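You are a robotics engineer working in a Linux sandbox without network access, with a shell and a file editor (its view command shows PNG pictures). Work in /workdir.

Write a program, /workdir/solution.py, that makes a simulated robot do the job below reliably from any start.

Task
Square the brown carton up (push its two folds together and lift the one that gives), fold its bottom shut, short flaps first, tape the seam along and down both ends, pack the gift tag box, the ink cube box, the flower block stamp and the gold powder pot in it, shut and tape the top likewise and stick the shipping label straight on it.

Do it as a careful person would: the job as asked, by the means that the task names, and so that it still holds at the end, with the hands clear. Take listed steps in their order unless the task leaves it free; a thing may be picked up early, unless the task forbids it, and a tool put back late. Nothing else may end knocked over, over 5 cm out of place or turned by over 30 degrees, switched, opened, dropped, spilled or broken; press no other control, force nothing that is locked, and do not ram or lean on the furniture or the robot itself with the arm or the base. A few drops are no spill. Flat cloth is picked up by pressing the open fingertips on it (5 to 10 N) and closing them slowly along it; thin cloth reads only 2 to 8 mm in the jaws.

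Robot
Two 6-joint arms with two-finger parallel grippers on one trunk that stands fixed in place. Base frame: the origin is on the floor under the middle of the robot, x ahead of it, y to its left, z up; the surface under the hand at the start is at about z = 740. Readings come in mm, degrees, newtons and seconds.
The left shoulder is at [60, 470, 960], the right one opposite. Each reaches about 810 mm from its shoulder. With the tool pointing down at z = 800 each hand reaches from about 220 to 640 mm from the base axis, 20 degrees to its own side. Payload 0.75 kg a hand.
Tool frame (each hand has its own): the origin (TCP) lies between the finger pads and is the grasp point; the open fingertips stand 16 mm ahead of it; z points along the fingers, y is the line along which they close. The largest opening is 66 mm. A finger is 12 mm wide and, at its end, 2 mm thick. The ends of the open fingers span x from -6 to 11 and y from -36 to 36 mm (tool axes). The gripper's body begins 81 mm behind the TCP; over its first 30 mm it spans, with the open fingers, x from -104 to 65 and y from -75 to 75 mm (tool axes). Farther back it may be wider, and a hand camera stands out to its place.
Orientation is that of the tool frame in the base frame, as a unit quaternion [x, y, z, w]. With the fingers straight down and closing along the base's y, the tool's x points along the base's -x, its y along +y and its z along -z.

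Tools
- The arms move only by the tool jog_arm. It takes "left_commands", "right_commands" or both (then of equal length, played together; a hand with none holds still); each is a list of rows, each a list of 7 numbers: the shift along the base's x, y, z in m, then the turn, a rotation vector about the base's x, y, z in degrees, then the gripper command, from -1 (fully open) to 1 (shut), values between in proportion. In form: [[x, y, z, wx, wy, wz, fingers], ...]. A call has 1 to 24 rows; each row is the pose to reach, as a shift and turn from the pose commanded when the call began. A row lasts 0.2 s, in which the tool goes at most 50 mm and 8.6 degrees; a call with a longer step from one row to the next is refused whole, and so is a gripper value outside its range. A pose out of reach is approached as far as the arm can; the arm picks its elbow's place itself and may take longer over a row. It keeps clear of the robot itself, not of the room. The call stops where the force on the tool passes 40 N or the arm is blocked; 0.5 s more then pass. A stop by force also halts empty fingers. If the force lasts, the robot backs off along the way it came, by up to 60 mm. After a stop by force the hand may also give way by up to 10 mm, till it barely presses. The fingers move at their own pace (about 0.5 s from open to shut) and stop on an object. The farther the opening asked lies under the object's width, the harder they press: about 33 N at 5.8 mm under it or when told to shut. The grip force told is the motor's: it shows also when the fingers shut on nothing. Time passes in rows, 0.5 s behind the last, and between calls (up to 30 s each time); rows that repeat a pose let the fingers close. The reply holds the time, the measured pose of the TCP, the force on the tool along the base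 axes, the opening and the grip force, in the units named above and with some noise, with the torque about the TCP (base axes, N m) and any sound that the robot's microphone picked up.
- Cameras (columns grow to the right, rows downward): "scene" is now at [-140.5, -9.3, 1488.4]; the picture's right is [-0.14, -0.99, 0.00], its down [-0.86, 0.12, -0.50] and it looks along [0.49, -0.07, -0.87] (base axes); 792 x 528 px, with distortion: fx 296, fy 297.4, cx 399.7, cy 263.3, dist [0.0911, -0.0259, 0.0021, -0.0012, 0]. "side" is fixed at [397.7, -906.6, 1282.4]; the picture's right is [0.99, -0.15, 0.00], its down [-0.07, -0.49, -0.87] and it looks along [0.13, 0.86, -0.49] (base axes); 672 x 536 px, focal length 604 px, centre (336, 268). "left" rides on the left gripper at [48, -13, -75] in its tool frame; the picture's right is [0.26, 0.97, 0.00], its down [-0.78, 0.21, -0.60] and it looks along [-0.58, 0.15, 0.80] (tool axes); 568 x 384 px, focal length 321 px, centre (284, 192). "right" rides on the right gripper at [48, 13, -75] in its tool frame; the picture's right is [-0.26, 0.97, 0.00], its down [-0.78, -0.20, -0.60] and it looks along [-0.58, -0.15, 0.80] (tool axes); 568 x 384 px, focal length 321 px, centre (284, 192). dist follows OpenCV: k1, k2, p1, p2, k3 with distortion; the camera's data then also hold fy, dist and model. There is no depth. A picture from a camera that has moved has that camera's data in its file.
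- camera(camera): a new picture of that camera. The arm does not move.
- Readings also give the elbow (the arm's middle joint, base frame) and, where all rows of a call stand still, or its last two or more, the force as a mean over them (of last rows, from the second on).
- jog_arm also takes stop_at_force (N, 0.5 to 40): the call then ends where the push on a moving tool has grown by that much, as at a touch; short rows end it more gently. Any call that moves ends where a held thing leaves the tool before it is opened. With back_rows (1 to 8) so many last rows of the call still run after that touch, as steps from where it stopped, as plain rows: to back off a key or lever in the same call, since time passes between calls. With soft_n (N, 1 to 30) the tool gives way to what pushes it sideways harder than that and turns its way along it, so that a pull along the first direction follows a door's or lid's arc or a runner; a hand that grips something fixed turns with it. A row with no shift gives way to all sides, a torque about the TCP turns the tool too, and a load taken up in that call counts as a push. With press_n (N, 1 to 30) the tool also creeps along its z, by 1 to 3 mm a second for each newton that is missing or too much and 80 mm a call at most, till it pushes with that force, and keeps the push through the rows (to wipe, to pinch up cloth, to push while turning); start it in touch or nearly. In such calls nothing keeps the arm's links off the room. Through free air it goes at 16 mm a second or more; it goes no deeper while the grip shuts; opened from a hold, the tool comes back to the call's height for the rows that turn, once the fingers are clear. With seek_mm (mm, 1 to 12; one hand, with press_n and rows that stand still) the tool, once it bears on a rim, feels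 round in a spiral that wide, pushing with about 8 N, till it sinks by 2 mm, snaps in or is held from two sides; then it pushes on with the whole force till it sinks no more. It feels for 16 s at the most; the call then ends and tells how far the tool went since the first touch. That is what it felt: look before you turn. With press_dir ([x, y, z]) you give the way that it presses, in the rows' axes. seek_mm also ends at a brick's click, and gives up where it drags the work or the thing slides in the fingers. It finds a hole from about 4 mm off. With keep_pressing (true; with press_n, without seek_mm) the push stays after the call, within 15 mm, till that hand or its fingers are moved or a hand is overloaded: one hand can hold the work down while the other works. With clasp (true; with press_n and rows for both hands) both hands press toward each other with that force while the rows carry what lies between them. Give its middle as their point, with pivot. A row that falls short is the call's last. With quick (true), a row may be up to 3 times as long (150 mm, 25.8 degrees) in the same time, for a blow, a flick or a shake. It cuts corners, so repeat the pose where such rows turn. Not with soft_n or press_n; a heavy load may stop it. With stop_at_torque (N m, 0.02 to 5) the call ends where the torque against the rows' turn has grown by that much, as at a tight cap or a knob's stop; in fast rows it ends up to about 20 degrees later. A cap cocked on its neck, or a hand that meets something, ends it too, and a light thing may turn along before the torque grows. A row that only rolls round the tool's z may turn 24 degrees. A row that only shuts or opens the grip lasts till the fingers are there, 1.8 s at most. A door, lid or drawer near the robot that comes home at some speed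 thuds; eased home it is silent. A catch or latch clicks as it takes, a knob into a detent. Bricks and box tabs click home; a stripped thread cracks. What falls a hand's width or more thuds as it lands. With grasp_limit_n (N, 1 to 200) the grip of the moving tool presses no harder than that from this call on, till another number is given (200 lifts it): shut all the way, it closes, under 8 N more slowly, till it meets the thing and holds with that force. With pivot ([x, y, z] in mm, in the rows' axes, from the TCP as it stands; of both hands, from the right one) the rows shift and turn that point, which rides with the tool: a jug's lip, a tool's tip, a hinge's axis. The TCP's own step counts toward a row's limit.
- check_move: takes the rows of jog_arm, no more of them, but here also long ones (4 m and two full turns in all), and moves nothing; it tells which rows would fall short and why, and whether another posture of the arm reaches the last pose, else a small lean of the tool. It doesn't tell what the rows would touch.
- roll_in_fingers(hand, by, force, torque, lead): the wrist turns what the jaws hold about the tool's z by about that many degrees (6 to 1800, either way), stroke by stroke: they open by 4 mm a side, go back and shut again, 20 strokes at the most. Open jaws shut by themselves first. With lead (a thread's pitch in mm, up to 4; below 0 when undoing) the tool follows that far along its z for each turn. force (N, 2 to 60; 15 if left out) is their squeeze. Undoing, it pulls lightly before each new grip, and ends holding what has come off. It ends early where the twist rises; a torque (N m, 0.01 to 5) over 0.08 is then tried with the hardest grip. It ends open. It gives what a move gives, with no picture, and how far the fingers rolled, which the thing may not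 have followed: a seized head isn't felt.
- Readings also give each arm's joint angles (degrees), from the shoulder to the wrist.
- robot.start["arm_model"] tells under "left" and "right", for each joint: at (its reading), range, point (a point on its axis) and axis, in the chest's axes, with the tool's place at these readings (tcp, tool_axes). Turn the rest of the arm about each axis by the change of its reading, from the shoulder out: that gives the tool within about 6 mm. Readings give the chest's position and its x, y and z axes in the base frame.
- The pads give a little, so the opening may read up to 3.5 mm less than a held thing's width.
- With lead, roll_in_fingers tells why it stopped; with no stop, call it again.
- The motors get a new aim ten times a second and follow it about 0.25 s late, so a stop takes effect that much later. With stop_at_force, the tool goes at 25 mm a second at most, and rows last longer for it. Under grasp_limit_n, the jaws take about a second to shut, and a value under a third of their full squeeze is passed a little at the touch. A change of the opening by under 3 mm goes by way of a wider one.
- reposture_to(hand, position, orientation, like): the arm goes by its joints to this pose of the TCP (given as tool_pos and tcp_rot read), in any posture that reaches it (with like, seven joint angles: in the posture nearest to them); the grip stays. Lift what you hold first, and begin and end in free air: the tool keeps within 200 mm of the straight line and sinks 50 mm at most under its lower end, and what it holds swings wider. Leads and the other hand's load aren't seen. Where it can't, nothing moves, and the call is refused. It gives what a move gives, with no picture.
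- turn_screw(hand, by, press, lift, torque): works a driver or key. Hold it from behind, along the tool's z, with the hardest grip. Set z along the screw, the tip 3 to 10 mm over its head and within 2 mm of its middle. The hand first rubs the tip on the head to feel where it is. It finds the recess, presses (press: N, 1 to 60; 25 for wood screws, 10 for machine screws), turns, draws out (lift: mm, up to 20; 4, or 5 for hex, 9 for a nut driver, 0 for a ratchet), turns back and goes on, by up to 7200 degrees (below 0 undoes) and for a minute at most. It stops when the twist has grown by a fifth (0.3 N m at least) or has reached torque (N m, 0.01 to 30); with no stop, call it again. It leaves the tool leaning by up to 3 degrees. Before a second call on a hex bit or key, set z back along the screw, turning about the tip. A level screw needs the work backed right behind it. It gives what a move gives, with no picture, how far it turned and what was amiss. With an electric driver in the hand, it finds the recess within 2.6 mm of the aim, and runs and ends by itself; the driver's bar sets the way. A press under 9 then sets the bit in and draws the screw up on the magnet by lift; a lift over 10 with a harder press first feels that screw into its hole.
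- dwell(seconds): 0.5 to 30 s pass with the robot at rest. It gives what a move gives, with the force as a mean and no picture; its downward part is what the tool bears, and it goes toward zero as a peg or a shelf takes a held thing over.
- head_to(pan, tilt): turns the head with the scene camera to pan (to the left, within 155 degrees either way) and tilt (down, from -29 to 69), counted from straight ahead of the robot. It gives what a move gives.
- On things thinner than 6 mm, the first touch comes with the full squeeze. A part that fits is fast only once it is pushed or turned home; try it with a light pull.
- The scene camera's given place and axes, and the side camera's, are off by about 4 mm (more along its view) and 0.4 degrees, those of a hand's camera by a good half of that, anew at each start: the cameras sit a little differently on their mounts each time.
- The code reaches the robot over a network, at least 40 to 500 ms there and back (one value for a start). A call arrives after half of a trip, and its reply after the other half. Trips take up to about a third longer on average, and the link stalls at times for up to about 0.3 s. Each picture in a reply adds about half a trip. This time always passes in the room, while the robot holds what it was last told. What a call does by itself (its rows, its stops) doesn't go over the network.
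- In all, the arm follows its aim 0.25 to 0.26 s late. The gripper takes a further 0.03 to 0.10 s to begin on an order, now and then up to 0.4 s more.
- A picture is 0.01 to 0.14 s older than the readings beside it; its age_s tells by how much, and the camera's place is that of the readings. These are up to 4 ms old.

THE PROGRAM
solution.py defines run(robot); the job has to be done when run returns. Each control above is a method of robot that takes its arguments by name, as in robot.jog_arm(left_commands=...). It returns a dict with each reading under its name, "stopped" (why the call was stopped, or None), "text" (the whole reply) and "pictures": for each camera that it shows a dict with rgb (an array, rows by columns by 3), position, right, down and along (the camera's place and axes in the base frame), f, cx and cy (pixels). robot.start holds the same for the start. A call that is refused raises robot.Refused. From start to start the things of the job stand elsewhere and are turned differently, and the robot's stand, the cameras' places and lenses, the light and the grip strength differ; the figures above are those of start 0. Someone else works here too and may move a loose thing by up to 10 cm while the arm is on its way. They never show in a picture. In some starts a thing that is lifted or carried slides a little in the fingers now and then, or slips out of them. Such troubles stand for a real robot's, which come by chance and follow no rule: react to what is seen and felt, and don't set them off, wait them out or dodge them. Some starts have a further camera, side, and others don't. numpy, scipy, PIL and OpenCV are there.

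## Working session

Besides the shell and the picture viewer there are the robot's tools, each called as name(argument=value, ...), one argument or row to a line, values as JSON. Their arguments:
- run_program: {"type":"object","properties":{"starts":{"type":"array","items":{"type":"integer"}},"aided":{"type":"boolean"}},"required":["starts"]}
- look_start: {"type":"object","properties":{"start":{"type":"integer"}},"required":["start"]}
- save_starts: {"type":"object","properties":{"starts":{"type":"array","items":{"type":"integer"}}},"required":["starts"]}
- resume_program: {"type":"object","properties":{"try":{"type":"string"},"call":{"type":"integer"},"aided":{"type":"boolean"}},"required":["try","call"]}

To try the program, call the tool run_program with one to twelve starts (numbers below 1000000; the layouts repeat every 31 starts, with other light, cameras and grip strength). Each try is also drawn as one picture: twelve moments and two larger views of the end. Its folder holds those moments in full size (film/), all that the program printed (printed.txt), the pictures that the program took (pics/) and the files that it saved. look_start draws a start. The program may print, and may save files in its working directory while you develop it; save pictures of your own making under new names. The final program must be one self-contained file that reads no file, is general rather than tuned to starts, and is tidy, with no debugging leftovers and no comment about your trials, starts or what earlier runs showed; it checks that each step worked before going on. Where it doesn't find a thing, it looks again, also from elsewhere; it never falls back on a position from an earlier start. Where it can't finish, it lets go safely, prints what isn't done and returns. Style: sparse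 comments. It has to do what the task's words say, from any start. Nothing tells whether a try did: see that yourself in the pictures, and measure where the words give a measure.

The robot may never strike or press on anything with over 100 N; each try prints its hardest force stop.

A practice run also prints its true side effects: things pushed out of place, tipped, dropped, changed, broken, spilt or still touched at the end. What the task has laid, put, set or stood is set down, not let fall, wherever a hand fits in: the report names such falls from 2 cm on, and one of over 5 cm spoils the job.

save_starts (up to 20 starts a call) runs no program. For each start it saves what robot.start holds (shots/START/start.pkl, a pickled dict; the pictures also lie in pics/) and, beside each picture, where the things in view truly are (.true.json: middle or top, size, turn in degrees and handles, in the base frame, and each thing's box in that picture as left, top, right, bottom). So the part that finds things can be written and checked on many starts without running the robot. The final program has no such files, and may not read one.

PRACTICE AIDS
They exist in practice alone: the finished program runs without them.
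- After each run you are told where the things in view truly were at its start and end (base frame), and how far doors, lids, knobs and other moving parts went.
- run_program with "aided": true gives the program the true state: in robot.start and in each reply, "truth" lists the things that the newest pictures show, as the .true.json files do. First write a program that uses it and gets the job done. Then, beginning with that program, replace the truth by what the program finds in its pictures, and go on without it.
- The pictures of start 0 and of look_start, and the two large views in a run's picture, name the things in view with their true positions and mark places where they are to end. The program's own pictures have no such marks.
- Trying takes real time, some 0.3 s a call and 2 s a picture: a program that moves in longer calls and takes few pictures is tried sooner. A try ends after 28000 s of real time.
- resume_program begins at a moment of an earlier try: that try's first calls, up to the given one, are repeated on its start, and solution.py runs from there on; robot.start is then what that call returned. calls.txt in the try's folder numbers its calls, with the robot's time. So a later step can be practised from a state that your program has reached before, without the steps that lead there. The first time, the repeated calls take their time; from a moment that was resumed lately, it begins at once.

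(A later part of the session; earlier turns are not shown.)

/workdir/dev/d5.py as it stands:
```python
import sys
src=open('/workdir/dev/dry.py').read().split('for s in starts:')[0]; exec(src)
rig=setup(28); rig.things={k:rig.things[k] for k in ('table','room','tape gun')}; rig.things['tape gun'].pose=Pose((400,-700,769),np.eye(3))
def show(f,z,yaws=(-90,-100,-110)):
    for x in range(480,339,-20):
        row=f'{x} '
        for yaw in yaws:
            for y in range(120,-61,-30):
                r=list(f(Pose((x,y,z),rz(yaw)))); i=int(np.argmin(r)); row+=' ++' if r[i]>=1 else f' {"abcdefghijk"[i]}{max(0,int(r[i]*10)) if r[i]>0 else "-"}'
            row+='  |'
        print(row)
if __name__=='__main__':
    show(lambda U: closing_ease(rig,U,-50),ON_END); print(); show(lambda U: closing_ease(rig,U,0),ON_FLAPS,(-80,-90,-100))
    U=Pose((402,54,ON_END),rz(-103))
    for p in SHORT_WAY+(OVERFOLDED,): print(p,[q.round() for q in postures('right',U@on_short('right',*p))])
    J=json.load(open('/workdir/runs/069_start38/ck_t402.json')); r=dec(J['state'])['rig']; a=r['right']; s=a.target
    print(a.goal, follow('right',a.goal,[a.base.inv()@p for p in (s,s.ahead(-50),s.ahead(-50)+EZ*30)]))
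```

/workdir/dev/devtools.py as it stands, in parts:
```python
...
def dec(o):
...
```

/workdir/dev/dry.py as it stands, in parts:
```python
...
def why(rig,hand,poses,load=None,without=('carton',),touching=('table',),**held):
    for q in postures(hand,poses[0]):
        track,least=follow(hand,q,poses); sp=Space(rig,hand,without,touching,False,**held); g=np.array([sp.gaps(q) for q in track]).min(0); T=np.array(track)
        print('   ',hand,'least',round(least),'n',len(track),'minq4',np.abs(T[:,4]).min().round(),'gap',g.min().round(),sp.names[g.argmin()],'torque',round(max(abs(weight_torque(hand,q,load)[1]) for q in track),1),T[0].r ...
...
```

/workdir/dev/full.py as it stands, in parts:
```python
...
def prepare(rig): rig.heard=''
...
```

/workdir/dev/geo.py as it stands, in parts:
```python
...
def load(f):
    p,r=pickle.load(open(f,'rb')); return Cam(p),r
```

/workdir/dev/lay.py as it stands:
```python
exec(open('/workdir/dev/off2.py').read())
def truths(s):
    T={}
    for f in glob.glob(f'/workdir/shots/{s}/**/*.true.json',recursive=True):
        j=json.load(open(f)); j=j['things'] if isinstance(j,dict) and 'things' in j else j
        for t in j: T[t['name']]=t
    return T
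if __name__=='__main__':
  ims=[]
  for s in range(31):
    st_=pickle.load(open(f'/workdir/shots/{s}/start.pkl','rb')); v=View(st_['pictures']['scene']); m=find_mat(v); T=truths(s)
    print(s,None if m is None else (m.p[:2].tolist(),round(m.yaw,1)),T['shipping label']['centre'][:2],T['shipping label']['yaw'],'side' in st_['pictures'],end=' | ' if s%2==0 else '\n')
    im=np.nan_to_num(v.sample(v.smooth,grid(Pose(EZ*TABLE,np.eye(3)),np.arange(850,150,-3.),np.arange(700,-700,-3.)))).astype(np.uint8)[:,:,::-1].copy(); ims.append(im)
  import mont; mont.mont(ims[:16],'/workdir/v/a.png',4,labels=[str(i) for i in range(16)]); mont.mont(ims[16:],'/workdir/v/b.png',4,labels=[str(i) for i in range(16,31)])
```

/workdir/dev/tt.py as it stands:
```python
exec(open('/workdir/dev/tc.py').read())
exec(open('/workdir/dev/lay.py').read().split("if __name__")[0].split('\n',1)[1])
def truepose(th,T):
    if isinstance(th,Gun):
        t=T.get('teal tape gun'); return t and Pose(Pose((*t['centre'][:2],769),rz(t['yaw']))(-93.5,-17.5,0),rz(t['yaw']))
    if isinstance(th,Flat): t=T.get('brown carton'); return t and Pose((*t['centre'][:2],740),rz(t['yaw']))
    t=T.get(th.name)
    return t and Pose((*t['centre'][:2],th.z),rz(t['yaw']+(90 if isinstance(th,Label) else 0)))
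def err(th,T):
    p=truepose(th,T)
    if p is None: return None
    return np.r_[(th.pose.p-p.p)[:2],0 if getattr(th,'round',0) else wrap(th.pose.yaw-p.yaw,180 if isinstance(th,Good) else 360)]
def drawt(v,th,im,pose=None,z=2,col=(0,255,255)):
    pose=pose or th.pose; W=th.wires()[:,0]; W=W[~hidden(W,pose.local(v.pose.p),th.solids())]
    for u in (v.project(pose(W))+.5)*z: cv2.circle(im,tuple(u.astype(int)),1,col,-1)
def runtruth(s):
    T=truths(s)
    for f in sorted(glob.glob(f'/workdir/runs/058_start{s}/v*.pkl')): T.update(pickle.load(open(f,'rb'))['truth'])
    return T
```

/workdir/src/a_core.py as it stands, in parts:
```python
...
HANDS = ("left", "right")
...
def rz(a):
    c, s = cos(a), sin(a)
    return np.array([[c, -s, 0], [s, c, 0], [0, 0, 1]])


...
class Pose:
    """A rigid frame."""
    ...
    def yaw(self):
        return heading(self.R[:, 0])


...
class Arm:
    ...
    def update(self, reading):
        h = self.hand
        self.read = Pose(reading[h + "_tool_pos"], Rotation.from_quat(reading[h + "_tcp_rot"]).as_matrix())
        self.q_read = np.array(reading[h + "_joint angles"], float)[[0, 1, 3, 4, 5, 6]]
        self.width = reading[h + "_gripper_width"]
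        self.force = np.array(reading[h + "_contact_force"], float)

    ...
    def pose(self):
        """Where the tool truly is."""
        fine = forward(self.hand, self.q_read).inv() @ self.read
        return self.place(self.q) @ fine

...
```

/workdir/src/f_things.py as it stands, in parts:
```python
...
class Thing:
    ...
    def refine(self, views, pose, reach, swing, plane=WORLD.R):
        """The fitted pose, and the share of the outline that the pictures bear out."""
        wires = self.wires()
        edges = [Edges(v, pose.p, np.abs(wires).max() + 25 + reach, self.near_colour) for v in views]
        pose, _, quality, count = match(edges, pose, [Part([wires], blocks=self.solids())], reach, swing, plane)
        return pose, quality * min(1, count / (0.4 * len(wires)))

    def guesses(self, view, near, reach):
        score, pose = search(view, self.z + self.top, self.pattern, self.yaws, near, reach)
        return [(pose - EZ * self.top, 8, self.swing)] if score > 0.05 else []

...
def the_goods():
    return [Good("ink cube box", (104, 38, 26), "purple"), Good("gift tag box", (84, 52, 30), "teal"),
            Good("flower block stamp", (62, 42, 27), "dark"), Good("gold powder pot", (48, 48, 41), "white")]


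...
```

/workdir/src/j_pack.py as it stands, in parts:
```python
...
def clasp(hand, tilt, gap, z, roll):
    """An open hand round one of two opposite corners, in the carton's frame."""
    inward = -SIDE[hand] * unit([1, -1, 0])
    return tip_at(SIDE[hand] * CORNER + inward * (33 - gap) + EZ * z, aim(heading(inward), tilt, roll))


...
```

```bash
cd /workdir; cat src/d_match.py; sed -n 1,120p src/b_view.py; grep -n "FAILED\|GAVE" runs/069_start{45,12,119,39}/log.txt | cut -c1-330
```

```text
# ---------------------------------------------------------------- fitting wire models to pictures

DIRECTIONS = 12


def wire(*corners, step=9.0):
    """Short pieces of line along a run of corners, as pairs of points."""
    pieces = []
    for a, b in zip(np.array(corners, float), np.array(corners[1:], float)):
        count = max(1, round(np.linalg.norm(b - a) / step))
        middles = a + (b - a) * ((np.arange(count) + 0.5) / count)[:, None]
        pieces.append(np.stack([middles, middles + unit(b - a)], 1))
    return np.concatenate(pieces)


def rectangle(x, y, z, step=9.0):
    return wire((-x, -y, z), (x, -y, z), (x, y, z), (-x, y, z), (-x, -y, z), step=step)


def circle(x, y, z, radius):
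    return wire(*[(x + radius * cos(a), y + radius * sin(a), z) for a in range(0, 361, 15)], step=99)


def hidden(P, eye, blocks):
    """Whether a block stands between the points and the eye."""
    out = np.zeros(P.shape[:-1], bool)
    for pose, half in blocks:
        start = pose.local(P)
        ray = pose.local(eye) - start + 1e-6
        ray /= np.linalg.norm(ray, axis=-1, keepdims=True)
        a, b = (half - 1.5 - start) / ray, (1.5 - half - start) / ray
        out |= np.maximum(np.minimum(a, b).max(-1), 5) < np.maximum(a, b).min(-1)
    return out


class Edges:
    """How far each pixel round a place is from an edge of each direction; NaN where an arm is in the way."""

    def __init__(self, view, middle, radius, near):
        self.view = view
        depth = max(view.pose.local(middle)[2], 60)
        self.zoom = 2 if view.focal[0] / depth < 0.7 else 1
        span = radius * view.focal[0] / depth * 1.3
        size = np.array(view.rgb.shape[1::-1])
        self.corner = np.clip(view.project(middle) - span, 0, size - 16).astype(int)
        (x0, y0), (x1, y1) = self.corner, np.clip(view.project(middle) + span, self.corner + 16, size).astype(int)

        def part(image):
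            return cv2.resize(image[y0:y1, x0:x1].astype(np.float32), None, fx=self.zoom, fy=self.zoom,
                              interpolation=cv2.INTER_CUBIC)

        colour = np.clip(part(view.smooth), 0, None)
        light = cv2.GaussianBlur(np.log(colour + 80), (0, 0), 1.1)
        dx, dy = (cv2.Sobel(light, -1, *order) * self.zoom * 180 for order in ((1, 0), (0, 1)))
        edge = cv2.Canny(dx.astype(np.int16), dy.astype(np.int16), 22, 33, L2gradient=True) > 0
        strong = np.hypot(dx, dy).max(2) > 60
        angle = np.degrees(np.arctan2(2 * (dx * dy).sum(2), (dx * dx - dy * dy).sum(2))) / 2
        grey = (colour.max(2) < 95) & (colour.max(2) < 1.22 * colour.min(2) + 3)
        arm = cv2.morphologyEx(grey.astype(np.uint8), cv2.MORPH_OPEN, disc(3 * self.zoom + 1))
        arm = cv2.dilate(arm, disc(4 * self.zoom + 1)) > 0
        arm &= near != "white"
        if near is not None:
            edge &= cv2.dilate((part(view.colour(near)) > 0.5).astype(np.uint8), disc(2 * self.zoom + 3)) > 0
        maps = [[cv2.distanceTransform((~(chosen & ~arm & (np.abs(wrap(angle - k * 180 / DIRECTIONS, 180)) < 15)))
                                       .astype(np.uint8), cv2.DIST_L2, 3) for k in range(DIRECTIONS)]
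                for chosen in (edge & strong, edge)]
        self.maps = np.where(arm[..., None], np.nan, np.moveaxis(maps, 0, -1))
        self.maps[:, [0, -1]] = self.maps[:, :, [0, -1]] = np.nan

    def pixels(self, P):
        return (self.view.project(P) - self.corner + 0.5) * self.zoom

    def misses(self, pieces, shifts, plane):
        """For each shift of the pieces in a plane, their distances in mm to edges that run as they do."""
        P = pieces[:, 0]
        uv = self.pixels(P)
        run = self.pixels(pieces[:, 1]) - uv
        direction = np.round(np.arctan2(run[:, 0], -run[:, 1]) * DIRECTIONS / np.pi).astype(int) % DIRECTIONS
        slope = np.array([self.pixels(P + 8 * e) - self.pixels(P - 8 * e) for e in plane.T[:2]], np.float32) / 16
        height, width = self.maps.shape[1:3]
        u = np.clip(uv[:, 0].astype(np.float32) + shifts @ slope[..., 0], 0, width - 1).astype(np.int32)
        v = np.clip(uv[:, 1].astype(np.float32) + shifts @ slope[..., 1], 0, height - 1).astype(np.int32)
        scale = np.maximum(self.view.pose.local(P)[:, 2], 30) / self.view.focal[0] / self.zoom
        return self.maps[direction, v, u] * scale.astype(np.float32)[:, None]


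class Part:
    """A piece of a model in one or more shapes, each with its wires' weights and its cost."""

    def __init__(self, shapes, weights=1.0, costs=0.0, blocks=()):
        self.shapes, self.blocks = np.array(shapes), blocks
        self.weights = np.broadcast_to(weights, self.shapes.shape[:2])
        self.costs = np.broadcast_to(costs, len(self.shapes))


def match(edges, pose, parts, reach, swing, plane=WORLD.R):
    """Slides and turns a model in a plane till it lies on the edges.

    Returns its pose, each part's shape, the share of the wires in sight that are matched, and their number."""
    step, start = max(reach / 10, 2.5), pose
    radius = max(np.linalg.norm(part.shapes, axis=-1).max() for part in parts) * 0.7
    while True:
        tolerance = 1.2 * step + 2.2
        offsets = np.arange(-(reach // step), reach // step + 1) * step
        shifts = np.array([(x, y) for x in offsets for y in offsets if np.hypot(x, y) <= reach * 1.15], np.float32)
        turn_step = np.degrees(step / radius) * 1.2
        best = None
        seen = [[part.weights * ~hidden(part.shapes[:, :, 0], pose.local(e.view.pose.p), part.blocks)
                 for part in parts] for e in edges]
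        for angle in np.arange(-(swing // turn_step), swing // turn_step + 1) * turn_step:
            trial = Pose(pose.p, plane @ rz(angle) @ plane.T @ pose.R)
            total = -np.linalg.norm(shifts + (pose.p - start.p) @ plane[:, :2], axis=1) * 0.01
            choices = []
            for i, part in enumerate(parts):
                hits, count = np.zeros((2, len(shifts), len(part.shapes)))
                for e, weights in zip(edges, seen):
                    which = np.nonzero(weights[i])
                    miss = e.misses(trial(part.shapes[which]), shifts, plane)
                    spread = (np.eye(len(part.shapes))[which[0]] * weights[i][which][:, None]).astype(np.float32)
                    near = np.fmax(1 - (miss / tolerance) ** 2, 0)
                    hits += np.maximum(near[..., 0], near[..., 1] * 0.6) @ spread
                    count += (miss[..., 0] >= 0) @ spread
                score = hits - 0.3 * count - part.costs
                total = total + score.max(1)
                choices.append((score.argmax(1), hits, count))
            k = total.argmax()
            if best is None or total[k] > best[0]:
                best = (total[k], trial + plane[:, :2] @ shifts[k], [c[k] for c, _, _ in choices],
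                        sum(h[k, c[k]] for c, h, _ in choices), sum(n[k, c[k]] for c, _, n in choices))
        _, pose, shapes, hits, count = best
        if step < 1:
            return pose, shapes, hits / (count + 1), count
        reach, swing, step = 1.6 * step, 1.6 * turn_step, step / 2.6


def search(view, z, pattern, yaws, near, reach):
    """The best place at height z for a pattern: regions, each with the colour it has or, with "not", lacks."""
    offsets = np.arange(-(reach // 3) - 60, reach // 3 + 61) * 3.0
    points = grid(Pose((near[0], near[1], z), np.eye(3)), offsets, offsets)
    X, Y = np.meshgrid(*[np.arange(-180, 181, 3.0)] * 2, indexing="ij")
    within = np.hypot(*np.meshgrid(offsets, offsets)) <= reach
    maps, best = {}, (-1, None)
    for yaw in yaws:
        score = within * 1.0
        for colour, region in pattern(X * cos(yaw) + Y * sin(yaw), Y * cos(yaw) - X * sin(yaw)):
            if colour not in maps:
                maps[colour] = np.nan_to_num(view.sample(view.colour(colour), points))
            rim = 60 - np.abs(np.argwhere(region) - 60).max()
            kernel = (region / region.sum())[rim:121 - rim, rim:121 - rim]
            score = score * np.clip(cv2.filter2D(maps[colour], -1, kernel), 0, 1)
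        i, j = np.unravel_index(score.argmax(), score.shape)
        if score[i, j] > best[0]:
            best = (score[i, j], Pose(points[i, j], rz(yaw)))
    return best


# ---------------------------------------------------------------- pictures

MAT_COLOUR = vec(88, 133, 112)


def ramp(x, low, high):
    return np.clip((x - low) / (high - low), 0, 1)


class View:
    """A picture with its camera."""

    def __init__(self, picture, tint=None):
        self.rgb = np.asarray(picture["rgb"])
        u, _, v = np.linalg.svd(np.column_stack([picture["right"], picture["down"], picture["along"]]))
        self.pose = Pose(picture["position"], u @ v)
        self.focal = vec(picture["f"], picture.get("fy", picture["f"]))
        self.centre = vec(picture["cx"], picture["cy"]) - 0.5
        self.lens = np.array(picture.get("dist", np.zeros(5)), float)
        self.prepare(tint)

    def prepare(self, tint):
        """Evens out the camera's brightness and colour cast; without a tint, by the mat's green."""
        self.smooth = cv2.GaussianBlur(self.rgb.astype(np.float32), (0, 0), 0.7)
        r, g, b = cv2.split(self.smooth)
        mat = (g > 1.2 * r + 3) & (g < 1.9 * r) & (g > b) & (g > 35)
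        if tint is None and mat.sum() > 1500:
            tint = MAT_COLOUR / np.median(self.smooth[mat], axis=0)
        self.tint = tint
        if tint is not None:
            self.smooth *= tint.astype(np.float32)
        r, g, b = cv2.split(self.smooth)
        self.green = ramp((g - r) / (g + r + 12), 0.04, 0.14) * (1 - self.colour("teal"))
        self.brown = ramp((r - b) / (r + b + 12), 0.03, 0.12)

    def colour(self, name):
        """How much each pixel has a colour, from 0 to 1."""
        if name.startswith("not "):
            return 1 - self.colour(name[4:])
        if " or " in name:
            return np.maximum(*map(self.colour, name.split(" or ", 1)))
        r, g, b = cv2.split(self.smooth + 6)
        most, least = np.maximum(np.maximum(r, g), b), np.minimum(np.minimum(r, g), b)
        return {"green": lambda: self.green, "brown": lambda: self.brown,
                "white": lambda: ramp(least, 105, 140) * ramp(least / most, 0.72, 0.84),
                "dark": lambda: 1 - ramp(most, 85, 135), "light": lambda: ramp(most, 115, 160),
                "teal": lambda: ramp(g / r, 1.12, 1.3) * np.maximum(ramp(b / g, 0.87, 0.93), ramp(g / r, 1.7, 2)),
                "purple": lambda: ramp(np.minimum(r, b) / g, 1.02, 1.12),
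                "orange": lambda: ramp(r / b, 2.0, 2.6) * ramp(r, 50, 80)}[name]()

    def project(self, P):
        q = self.pose.local(P)
        depth = np.maximum(q[..., 2], 1e-3)
        x, y = np.clip(q[..., 0] / depth, -1.8, 1.8), np.clip(q[..., 1] / depth, -1.8, 1.8)
        k1, k2, p1, p2, k3 = self.lens
        r = x * x + y * y
        gain = 1 + r * (k1 + r * (k2 + r * k3))
        bent = [x * gain + 2 * p1 * x * y + p2 * (r + 2 * x * x), y * gain + p1 * (r + 2 * y * y) + 2 * p2 * x * y]
        return np.stack(bent, -1) * self.focal + self.centre

    def local_rays(self, uv):
        uv = np.asarray(uv, float)
        if not uv.size:
            return np.zeros((0, 3))
        flat = cv2.undistortPoints(((uv - self.centre) / self.focal).reshape(-1, 1, 2), np.eye(3), self.lens)
        return np.concatenate([flat.reshape(uv.shape), np.ones(uv.shape[:-1] + (1,))], -1)

    def hit(self, uv, z):
        """Where the pixels' rays meet the height z."""
        d = self.local_rays(uv) @ self.pose.R.T
        return self.pose.p + d * ((z - self.pose.p[2]) / d[..., 2])[..., None]

    def sample(self, image, P):
        """The image's values at a 2-D array of points; NaN outside."""
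        uv = self.project(P).astype(np.float32)
        return cv2.remap(image, uv[..., 0], uv[..., 1], cv2.INTER_LINEAR, borderValue=(np.nan,) * 3)


def grid(plane, xs, ys):
    X, Y = np.meshgrid(xs, ys, indexing="ij")
    return plane(np.stack([X, Y, np.zeros_like(X)], -1))


def blobs(mask, least):
    """The pixel lists (row, column) of the mask's regions, largest first."""
    count, labels, stats, _ = cv2.connectedComponentsWithStats(mask.astype(np.uint8), connectivity=4)
    order = sorted(range(1, count), key=lambda i: -stats[i, cv2.CC_STAT_AREA])
    return [np.argwhere(labels == i) for i in order if stats[i, cv2.CC_STAT_AREA] >= least]


def disc(size):
    return cv2.getStructuringElement(cv2.MORPH_ELLIPSE, (size, size))


# ---------------------------------------------------------------- calibration on the cutting mat

MAT = vec(180, 220)


def mat_marks(kind):
    """Points on the mat's rim or grid lines, and the lines' normals."""
    points, normals = [], []
    for axis in (0, 1):
        across, along = np.eye(3)[axis], np.eye(3)[1 - axis]
        if kind == "rim":
            places, step = (-MAT[axis], MAT[axis]), 4.0
        else:
            pitch = 50 if kind == "heavy" else 10
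            places, step = [c for c in range(10 - int(MAT[axis]), int(MAT[axis]), 10) if c % pitch == 0], 10.0
        for c in places:
            for t in np.arange(15 - MAT[1 - axis], MAT[1 - axis] - 14, step):
                points.append(across * c + along * t)
                normals.append(across * (np.sign(c) if kind == "rim" else 1))
    return np.array(points), np.array(normals)


MAT_MARKS = {kind: mat_marks(kind) for kind in ("rim", "heavy", "thin")}


def find_marks(view, kind, reach):
runs/069_start45/log.txt:40:[239 560s] FAILED turn the carton over there is no room to clasp the carton ['turn_over:2109', 'carry:2076', 'choose:2575', 'choose:957', 'require:26'] le[ 0.2 -0.7  9.6] F[ 4 -5 -1] re[ 2.7  0.4 10.4] F[ 8  5 -5]
runs/069_start12/log.txt:73:[368 864s] FAILED pack the goods the flower block stamp did not stay where it was ['pack_goods:2250', 'take_good:2183', 'close_in:1482'] le[ 0.9 -0.7  0.6] F[8 0 2] re[-3.4  0.   3. ] F[0 0 1]
runs/069_start12/log.txt:82:[405 924s] FAILED pack the goods the flower block stamp did not reach the carton's floor ['pack_goods:2251', 'stow:2221', 'require:26'] le[-1.9 -7.1 14. ] F[-10  10  16] re[-1.8 -0.2  1.3] F[ 2 -1  0]
runs/069_start12/log.txt:90:[448 998s] FAILED fold the top the right arm does not reach [ 336. -217.  861.] ['fold_flaps:1837', 'fold_short_flaps:1774', 'travel:913', 'require:26'] le[  3.7  15.8 -35.7] F[-9  2  4] re[-1.4 -0.2  0.4] F[ 0 -1  0]
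runs/069_start12/log.txt:93:[459 1021s] FAILED fold the top the right arm does not reach [ 333. -211.  861.] ['fold_flaps:1837', 'fold_short_flaps:1774', 'travel:913', 'require:26'] le[-2.8 -2.5 -4.9] F[-9  4  3] re[-2.5  0.7 -0.2] F[ 4 -1  1]
runs/069_start12/log.txt:96:[470 1044s] FAILED fold the top the right arm does not reach [ 334. -211.  861.] ['fold_flaps:1837', 'fold_short_flaps:1774', 'travel:913', 'require:26'] le[ 0.8 -0.5 -7.7] F[-9  4  3] re[-1.5  0.9  0.3] F[ 5 -2  2]
runs/069_start12/log.txt:99:[481 1066s] FAILED fold the top the right arm does not reach [ 334. -211.  861.] ['fold_flaps:1837', 'fold_short_flaps:1774', 'travel:913', 'require:26'] le[ 2.4 -0.5 -6.7] F[-9  2  4] re[-3.4  1.2  2.4] F[3 0 0]
runs/069_start12/log.txt:101:[483 1066s] GAVE UP fold the top
runs/069_start119/log.txt:61:[333 785s] FAILED pack the goods the ink cube box did not reach the carton's floor ['pack_goods:2251', 'stow:2221', 'require:26'] le[ 1.1 -4.2 12.5] F[-9 14 19] re[-2.7  0.7  1.3] F[2 0 0]
runs/069_start119/log.txt:65:[348 806s] FAILED pack the goods the ink cube box did not reach the carton's floor ['pack_goods:2242', 'stow:2221', 'require:26'] le[ 1.8 -5.1 12.9] F[-9 14 33] re[-1.9 -0.5 -0.1] F[ 4 -1  2]
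runs/069_start119/log.txt:71:[360 822s] FAILED pack the goods a move was stopped: stopped in row 12 (left hand): the force on the tool passed its limit at 40 N (the readings are from after the stop); the commanded pose is now the measured one ['pack_goods:2242', 'stow:2217', 'go:391', 'move:357', 'play:388'] le[ 0.1  0.4 -0.2] F
runs/069_start119/log.txt:84:[375 843s] FAILED pack the goods the ink cube box did not reach the carton's floor ['pack_goods:2242', 'stow:2221', 'require:26'] le[ 2.2 -4.9 13.6] F[-8 14 22] re[-1.4 -1.3 -0.9] F[ 3 -1  1]
runs/069_start119/log.txt:86:[377 843s] GAVE UP pack the goods
runs/069_start39/log.txt:57:[298 685s] FAILED pack the goods the flower block stamp was not gripped ['pack_goods:2250', 'take_good:2188', 'require:26'] le[-0.8 -0.4 -0.7] F[-2  0  3] re[-4.9  0.3  1.4] F[1 0 0]
```

```bash
cd /workdir; sed -n 34,46p runs/069_start45/log.txt | cut -c1-260; echo; sed -n 62,76p runs/069_start12/log.txt | cut -c1-220; echo; sed -n 52,64p runs/069_start39/log.txt | cut -c1-220; echo; sed -n 84,100p runs/069_start119/log.txt | cut -c1-220
cat > dev/d8.py <<'E'
exec(open('/workdir/dev/d5.py').read().split('rig=setup')[0])
J=json.load(open(sorted(glob.glob('/workdir/runs/069_start45/ck_5.json'))[0])); rig=dec(J['state'])['rig']; box=rig.things['carton']; print(box.pose.p,box.pose.yaw,rig.mat.p,rig.things['tape gun'].pose.p)
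for tilt in (24,32,40,48,56,64):
  for h in HANDS:
    print(tilt,end=''); why(rig,h,[box.pose@clasp(h,tilt,g,-16,180) for g in (42,0,42)])
E
python3 dev/d8.py
```

```text
[218 513s] cover 1.0
[218 513s] DONE 4 tape the bottom real 978
[222 525s] clear_gun_place:2033 q0.70 n172 d7 box [485. -27.] y-36 s0 [90, 90, 90, 90] err [-4.6  1.9 -0.1] [ 0. -0.  1.] true [90, 90, 90, 90] th90
[226 534s] clear_gun_place:2033 q0.70 n173 d13 box [502.  65.] y-37 s0 [90, 90, 90, 90] err [-4.4  2.2 -0.3] [ 0. -0.  0.] true [89, '?', 90, 90] th90
[230 541s] clear_gun_place:2033 q0.69 n178 d10 box [511. 111.] y-37 s0 [90, 90, 90, 90] err [-4.   1.1 -0.4] [ 0. -0.  1.] true [89, '?', 90, 90] th90
[239 560s] DONE 5 put the gun back real 1065
[239 560s] FAILED turn the carton over there is no room to clasp the carton ['turn_over:2109', 'carry:2076', 'choose:2575', 'choose:957', 'require:26'] le[ 0.2 -0.7  9.6] F[ 4 -5 -1] re[ 2.7  0.4 10.4] F[ 8  5 -5]
[241 560s] box [511. 111.] y-37 s0 [90, 90, 90, 90] err [-4.2  1.4 -0. ] [ 0. -0.  1.] true [89, 89, 90, 90] th90
[250 583s] recover:2379 q0.65 n214 d0 box [511. 111.] y-37 s0 [90, 90, 90, 90]
[250 583s] choose to clasp the carton 0.1
[250 583s] choose to move the carton 0.1
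[252 598s]   text: left hand out of reach, approached as far as the arm can: row 2 (row 2: the arm can't take that pose from this posture; short by 22.0 mm and 6.0 degrees)
[255 608s]   text: right hand out of reach, approached as far as the arm can: row 3 (row 3: the arm can't take that pose from this posture; short by 11.0 mm and 3.0 degrees)

[336 798s] stow:2216 q0.61 n264 d6 box [413.  -7.] y-104 s0 [-54, -57, -54, -51] err [ 6.4 -1.2 -0.3] [ 0. -0.  0.] true ['?', -52, -51, -46] th90
[342 808s] pack_goods:2246 flower block stamp True [579.8 358.8] 76 d0 true ([575.0, 359.0, 761.0], -106.0)
[342 808s] pack_goods:2246 gold powder pot False [647.8 335.8] 12 d0 true ([644.0, 339.0, 768.0], -106.0)
[347 821s] close_in:1474 flower block stamp False [579.8 358.8] 76 d0 true ([575.0, 359.0, 761.0], -106.0)
[349 826s] <genexpr>:1447 flower block stamp True [579.8 357.9] 74 d1 true ([575.0, 359.0, 761.0], -106.0)
[354 834s] close_in:1474 flower block stamp False [579.8 357.9] 74 d0 true ([575.0, 359.0, 761.0], -106.0)
[356 840s] <genexpr>:1447 flower block stamp True [579.8 357.9] 74 d0 true ([575.0, 359.0, 761.0], -106.0)
[361 847s] close_in:1474 flower block stamp False [579.8 357.9] 74 d0 true ([575.0, 359.0, 761.0], -106.0)
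[363 853s] <genexpr>:1447 flower block stamp True [579.3 358.8] 76 d1 true ([575.0, 359.0, 761.0], -106.0)
[366 858s] close_in:1474 flower block stamp False [579.3 358.8] 76 d0 true ([575.0, 359.0, 761.0], -106.0)
[368 864s] <genexpr>:1447 flower block stamp True [579.3 357.9] 76 d1 true ([575.0, 359.0, 761.0], -106.0)
[368 864s] FAILED pack the goods the flower block stamp did not stay where it was ['pack_goods:2250', 'take_good:2183', 'close_in:1482'] le[ 0.9 -0.7  0.6] F[8 0 2] re[-3.4  0.   3. ] F[0 0 1]
[370 864s] box [413.  -7.] y-104 s0 [-54, -57, -54, -51]
[378 876s] recover:2379 q0.68 n305 d3 box [410.  -7.] y-105 s0 [-54, -54, -54, -45]
[379 876s] pack_goods:2246 flower block stamp True [579.3 358.8] 76 d1 true ([575.0, 359.0, 761.0], -106.0)

[280 652s] stow:2216 q0.70 n264 d0 box [403.  53.] y-102 s0 [-51, -57, -51, -48] err [ 1.3 -1.8 -0.3] [-0.  0.  0.] true [-52, '?', -50, -47] th90
[288 664s] pack_goods:2246 ink cube box False [712.4 472.3] 100 d0 true ([710.0, 473.0, 761.0], 100.0)
[288 664s] pack_goods:2246 flower block stamp True [569.3 447.7] -79 d2 true ([568.0, 449.0, 761.0], 100.0)
[288 664s] pack_goods:2246 gold powder pot True [497.9 434.7] -6 d0 true ([497.0, 437.0, 768.0], 100.0)
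[293 677s] close_in:1474 flower block stamp True [570.3 443.3] -77 d5 true ([568.0, 449.0, 761.0], 100.0)
[298 685s] FAILED pack the goods the flower block stamp was not gripped ['pack_goods:2250', 'take_good:2188', 'require:26'] le[-0.8 -0.4 -0.7] F[-2  0  3] re[-4.9  0.3  1.4] F[1 0 0]
[300 685s] box [403.  53.] y-102 s0 [-51, -57, -51, -48] err [-5.1 -0.9 -0.7] [ 0. -0.  0.] true [-52, '?', '?', -47] th90
[308 700s] recover:2379 q0.67 n305 d6 box [409.  52.] y-102 s0 [-54, -54, -51, -42]
[309 700s] pack_goods:2246 ink cube box True [712.4 472.3] 100 d0 true ([710.0, 473.0, 761.0], 100.0)
[309 700s] pack_goods:2246 flower block stamp True [655.2 459.7] -83 d87 true ([652.0, 462.0, 761.0], 98.0)
[309 700s] pack_goods:2246 gold powder pot True [498.4 434.7] 4 d0 true ([497.0, 437.0, 768.0], 100.0)
[314 709s] close_in:1474 flower block stamp True [653.3 459.7] -83 d2 true ([652.0, 462.0, 761.0], 98.0)
[324 729s] stow:2216 q0.71 n257 d0 box [409.  52.] y-102 s0 [-54, -54, -51, -42] err [ 1.3 -1.8 -0.5] [-0.  0.  0.] true ['?', -52, -49, -47] th90

[375 843s] FAILED pack the goods the ink cube box did not reach the carton's floor ['pack_goods:2242', 'stow:2221', 'require:26'] le[ 2.2 -4.9 13.6] F[-8 14 22] re[-1.4 -1.3 -0.9] F[ 3 -1  1]
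[377 843s] box [363. -18.] y-106 s0 [-51, -54, -54, -45] err [-0.9  2.3 -0.4] [-0.  0. -0.] true ['?', -53, -87, -46] th90
[377 843s] GAVE UP pack the goods
[378 846s]   text: stops so far: 1, the hardest at 40 N
[379 852s]   text: left hand out of reach, approached as far as the arm can: row 24 (row 24: joint 4 at its end (1 is at the shoulder); short by 5.0 mm and 2.0 degrees)
[379 852s]   text: stops so far: 1, the hardest at 40 N
[380 853s]   text: left hand out of reach, approached as far as the arm can: row 1 (row 1: joint 4 at its end (1 is at the shoulder); short by 23.0 mm and 7.0 degrees)
[380 853s]   text: stops so far: 1, the hardest at 40 N
[380 853s] REFUSED reposture_to it found no way there; nothing moved
[381 855s]   text: stops so far: 1, the hardest at 40 N
[382 858s]   text: stops so far: 1, the hardest at 40 N
[383 863s]   text: stops so far: 1, the hardest at 40 N
[384 864s]   text: stops so far: 1, the hardest at 40 N
[386 864s] box [363. -18.] y-106 s0 [-51, -54, -54, -45] err [ 4.3 -0.2 -0. ] [-0. -0.  2.] true [-53, -53, '?', '?'] th90
[511.  111.1 861. ] -36.73940663575608 [499.2 117.9 740. ] [ 448.3 -155.9  769. ]
24    left least 33 n 7 minq4 60.0 gap 38.0 flower block stamp torque 8.0 [  4.  33. 113.  86.  64.  38.] [  4.  33. 113.  86.  64.  38.]
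    left least 33 n 7 minq4 60.0 gap 38.0 flower block stamp torque 8.0 [   4.   33.  113.  -94.  -64. -142.] [   4.   33.  113.  -94.  -64. -142.]
24    right least 1 n 7 minq4 65.0 gap 8.0 tape gun torque 11.7 [25. 64. 46. 72. 67. 77.] [25. 64. 46. 72. 67. 77.]
    right least 1 n 7 minq4 65.0 gap 8.0 tape gun torque 11.7 [  25.   64.   46. -108.  -67. -103.] [  25.   64.   46. -108.  -67. -103.]
32    left least 33 n 7 minq4 54.0 gap 53.0 gold powder pot torque 7.9 [  6.  29. 112.  79.  57.  46.] [  6.  29. 112.  79.  57.  46.]
    left least 33 n 7 minq4 54.0 gap 53.0 gold powder pot torque 7.9 [   6.   29.  112. -101.  -57. -134.] [   6.   29.  112. -101.  -57. -134.]
32    right least 1 n 7 minq4 65.0 gap 31.0 tape gun torque 11.7 [27. 63. 44. 62. 66. 85.] [27. 63. 44. 62. 66. 85.]
    right least 1 n 7 minq4 65.0 gap 31.0 tape gun torque 11.7 [  27.   63.   44. -118.  -66.  -95.] [  27.   63.   44. -118.  -66.  -95.]
40    left least 33 n 7 minq4 48.0 gap 72.0 gold powder pot torque 7.9 [  8.  26. 111.  69.  52.  56.] [  8.  26. 111.  69.  52.  56.]
    left least 33 n 7 minq4 48.0 gap 72.0 gold powder pot torque 7.9 [   8.   26.  111. -111.  -52. -124.] [   8.   26.  111. -111.  -52. -124.]
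40    right least -1 n 3 minq4 67.0 gap 55.0 tape gun torque 11.7 [28. 63. 40. 51. 67. 93.] [31. 67. 30. 50. 68. 99.]
    right least -1 n 3 minq4 67.0 gap 55.0 tape gun torque 11.7 [  28.   63.   40. -129.  -67.  -87.] [  31.   67.   30. -130.  -68.  -81.]
48    left least 33 n 7 minq4 45.0 gap 94.0 gold powder pot torque 8.0 [ 11.  24. 109.  58.  48.  68.] [ 11.  24. 109.  58.  48.  68.]
    left least 33 n 7 minq4 45.0 gap 94.0 gold powder pot torque 8.0 [  11.   24.  109. -122.  -48. -112.] [  11.   24.  109. -122.  -48. -112.]
48    right least -1 n 2 minq4 71.0 gap 61.0 tape gun torque 11.7 [ 30.  64.  32.  41.  71. 102.] [ 32.  68.  25.  40.  72. 106.]
    right least -1 n 2 minq4 71.0 gap 61.0 tape gun torque 11.7 [  30.   64.   32. -139.  -71.  -78.] [  32.   68.   25. -140.  -72.  -74.]
56    left least 33 n 7 minq4 45.0 gap 118.0 gold powder pot torque 8.1 [ 14.  23. 106.  46.  46.  81.] [ 14.  23. 106.  46.  46.  81.]
    left least 33 n 7 minq4 45.0 gap 118.0 gold powder pot torque 8.1 [  14.   23.  106. -134.  -46.  -99.] [  14.   23.  106. -134.  -46.  -99.]
5664    left least 33 n 7 minq4 47.0 gap 141.0 gold powder pot torque 8.2 [ 18.  23. 103.  33.  47.  95.] [ 18.  23. 103.  33.  47.  95.]
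    left least 26 n 7 minq4 47.0 gap 141.0 gold powder pot torque 8.2 [  18.   23.  103. -147.  -47.  -85.] [  18.   23.  103. -147.  -47.  -85.]
64
```

```bash
cd /workdir; ls runs/069_start12/v34[5-9]* runs/069_start12/v35[3-4]*; cat > dev/d9.py <<'E'
import os; exec(open('/workdir/dev/tt.py').read())
def lv(f):
    d=pickle.load(open(f,'rb')); v=object.__new__(View); v.__dict__.update(d); v.pose=Pose(*d['pose']); v.prepare(d['tint']); return v
D='/workdir/runs/069_start12/'
vs=[lv(D+'v346_left.pkl'),lv(D+'v347_scene.pkl')]
g=the_goods()[2]; g.pose=Pose((579.8,358.8,748),rz(76))
ims=[]
for views in ([vs[0]],[vs[1]],vs):
    for guess in [(g.pose,12,10)]+[q for v in views for q in g.guesses(v,g.pose.p,130)]:
        p,q=g.refine(views,*guess); print(len(views),views[0].name,guess[0].p,p.p,p.yaw.round(),round(q,2))
for v in vs:
    im=cv2.resize(v.rgb[:,:,::-1].copy(),None,fx=2,fy=2); drawt(v,g,im); ims.append(im[:768,:1136])
cv2.imwrite('/workdir/v/a.png',cv2.resize(np.hstack(ims),None,fx=.7,fy=.7))
E
python3 dev/d9.py
```

```text
runs/069_start12/v346_left.jpg
runs/069_start12/v346_left.pkl
runs/069_start12/v347_scene.jpg
runs/069_start12/v347_scene.pkl
runs/069_start12/v349_scene.jpg
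runs/069_start12/v349_scene.pkl
runs/069_start12/v353_left.jpg
runs/069_start12/v353_left.pkl
runs/069_start12/v354_scene.jpg
runs/069_start12/v354_scene.pkl
1 left [579.8 358.8 748. ] [582.3 351.9 748. ] 79.0 0.57
1 scene [579.8 358.8 748. ] [580.8 358.8 748. ] 73.0 0.51
2 left [579.8 358.8 748. ] [579.8 358.2 748. ] 72.0 0.45
```

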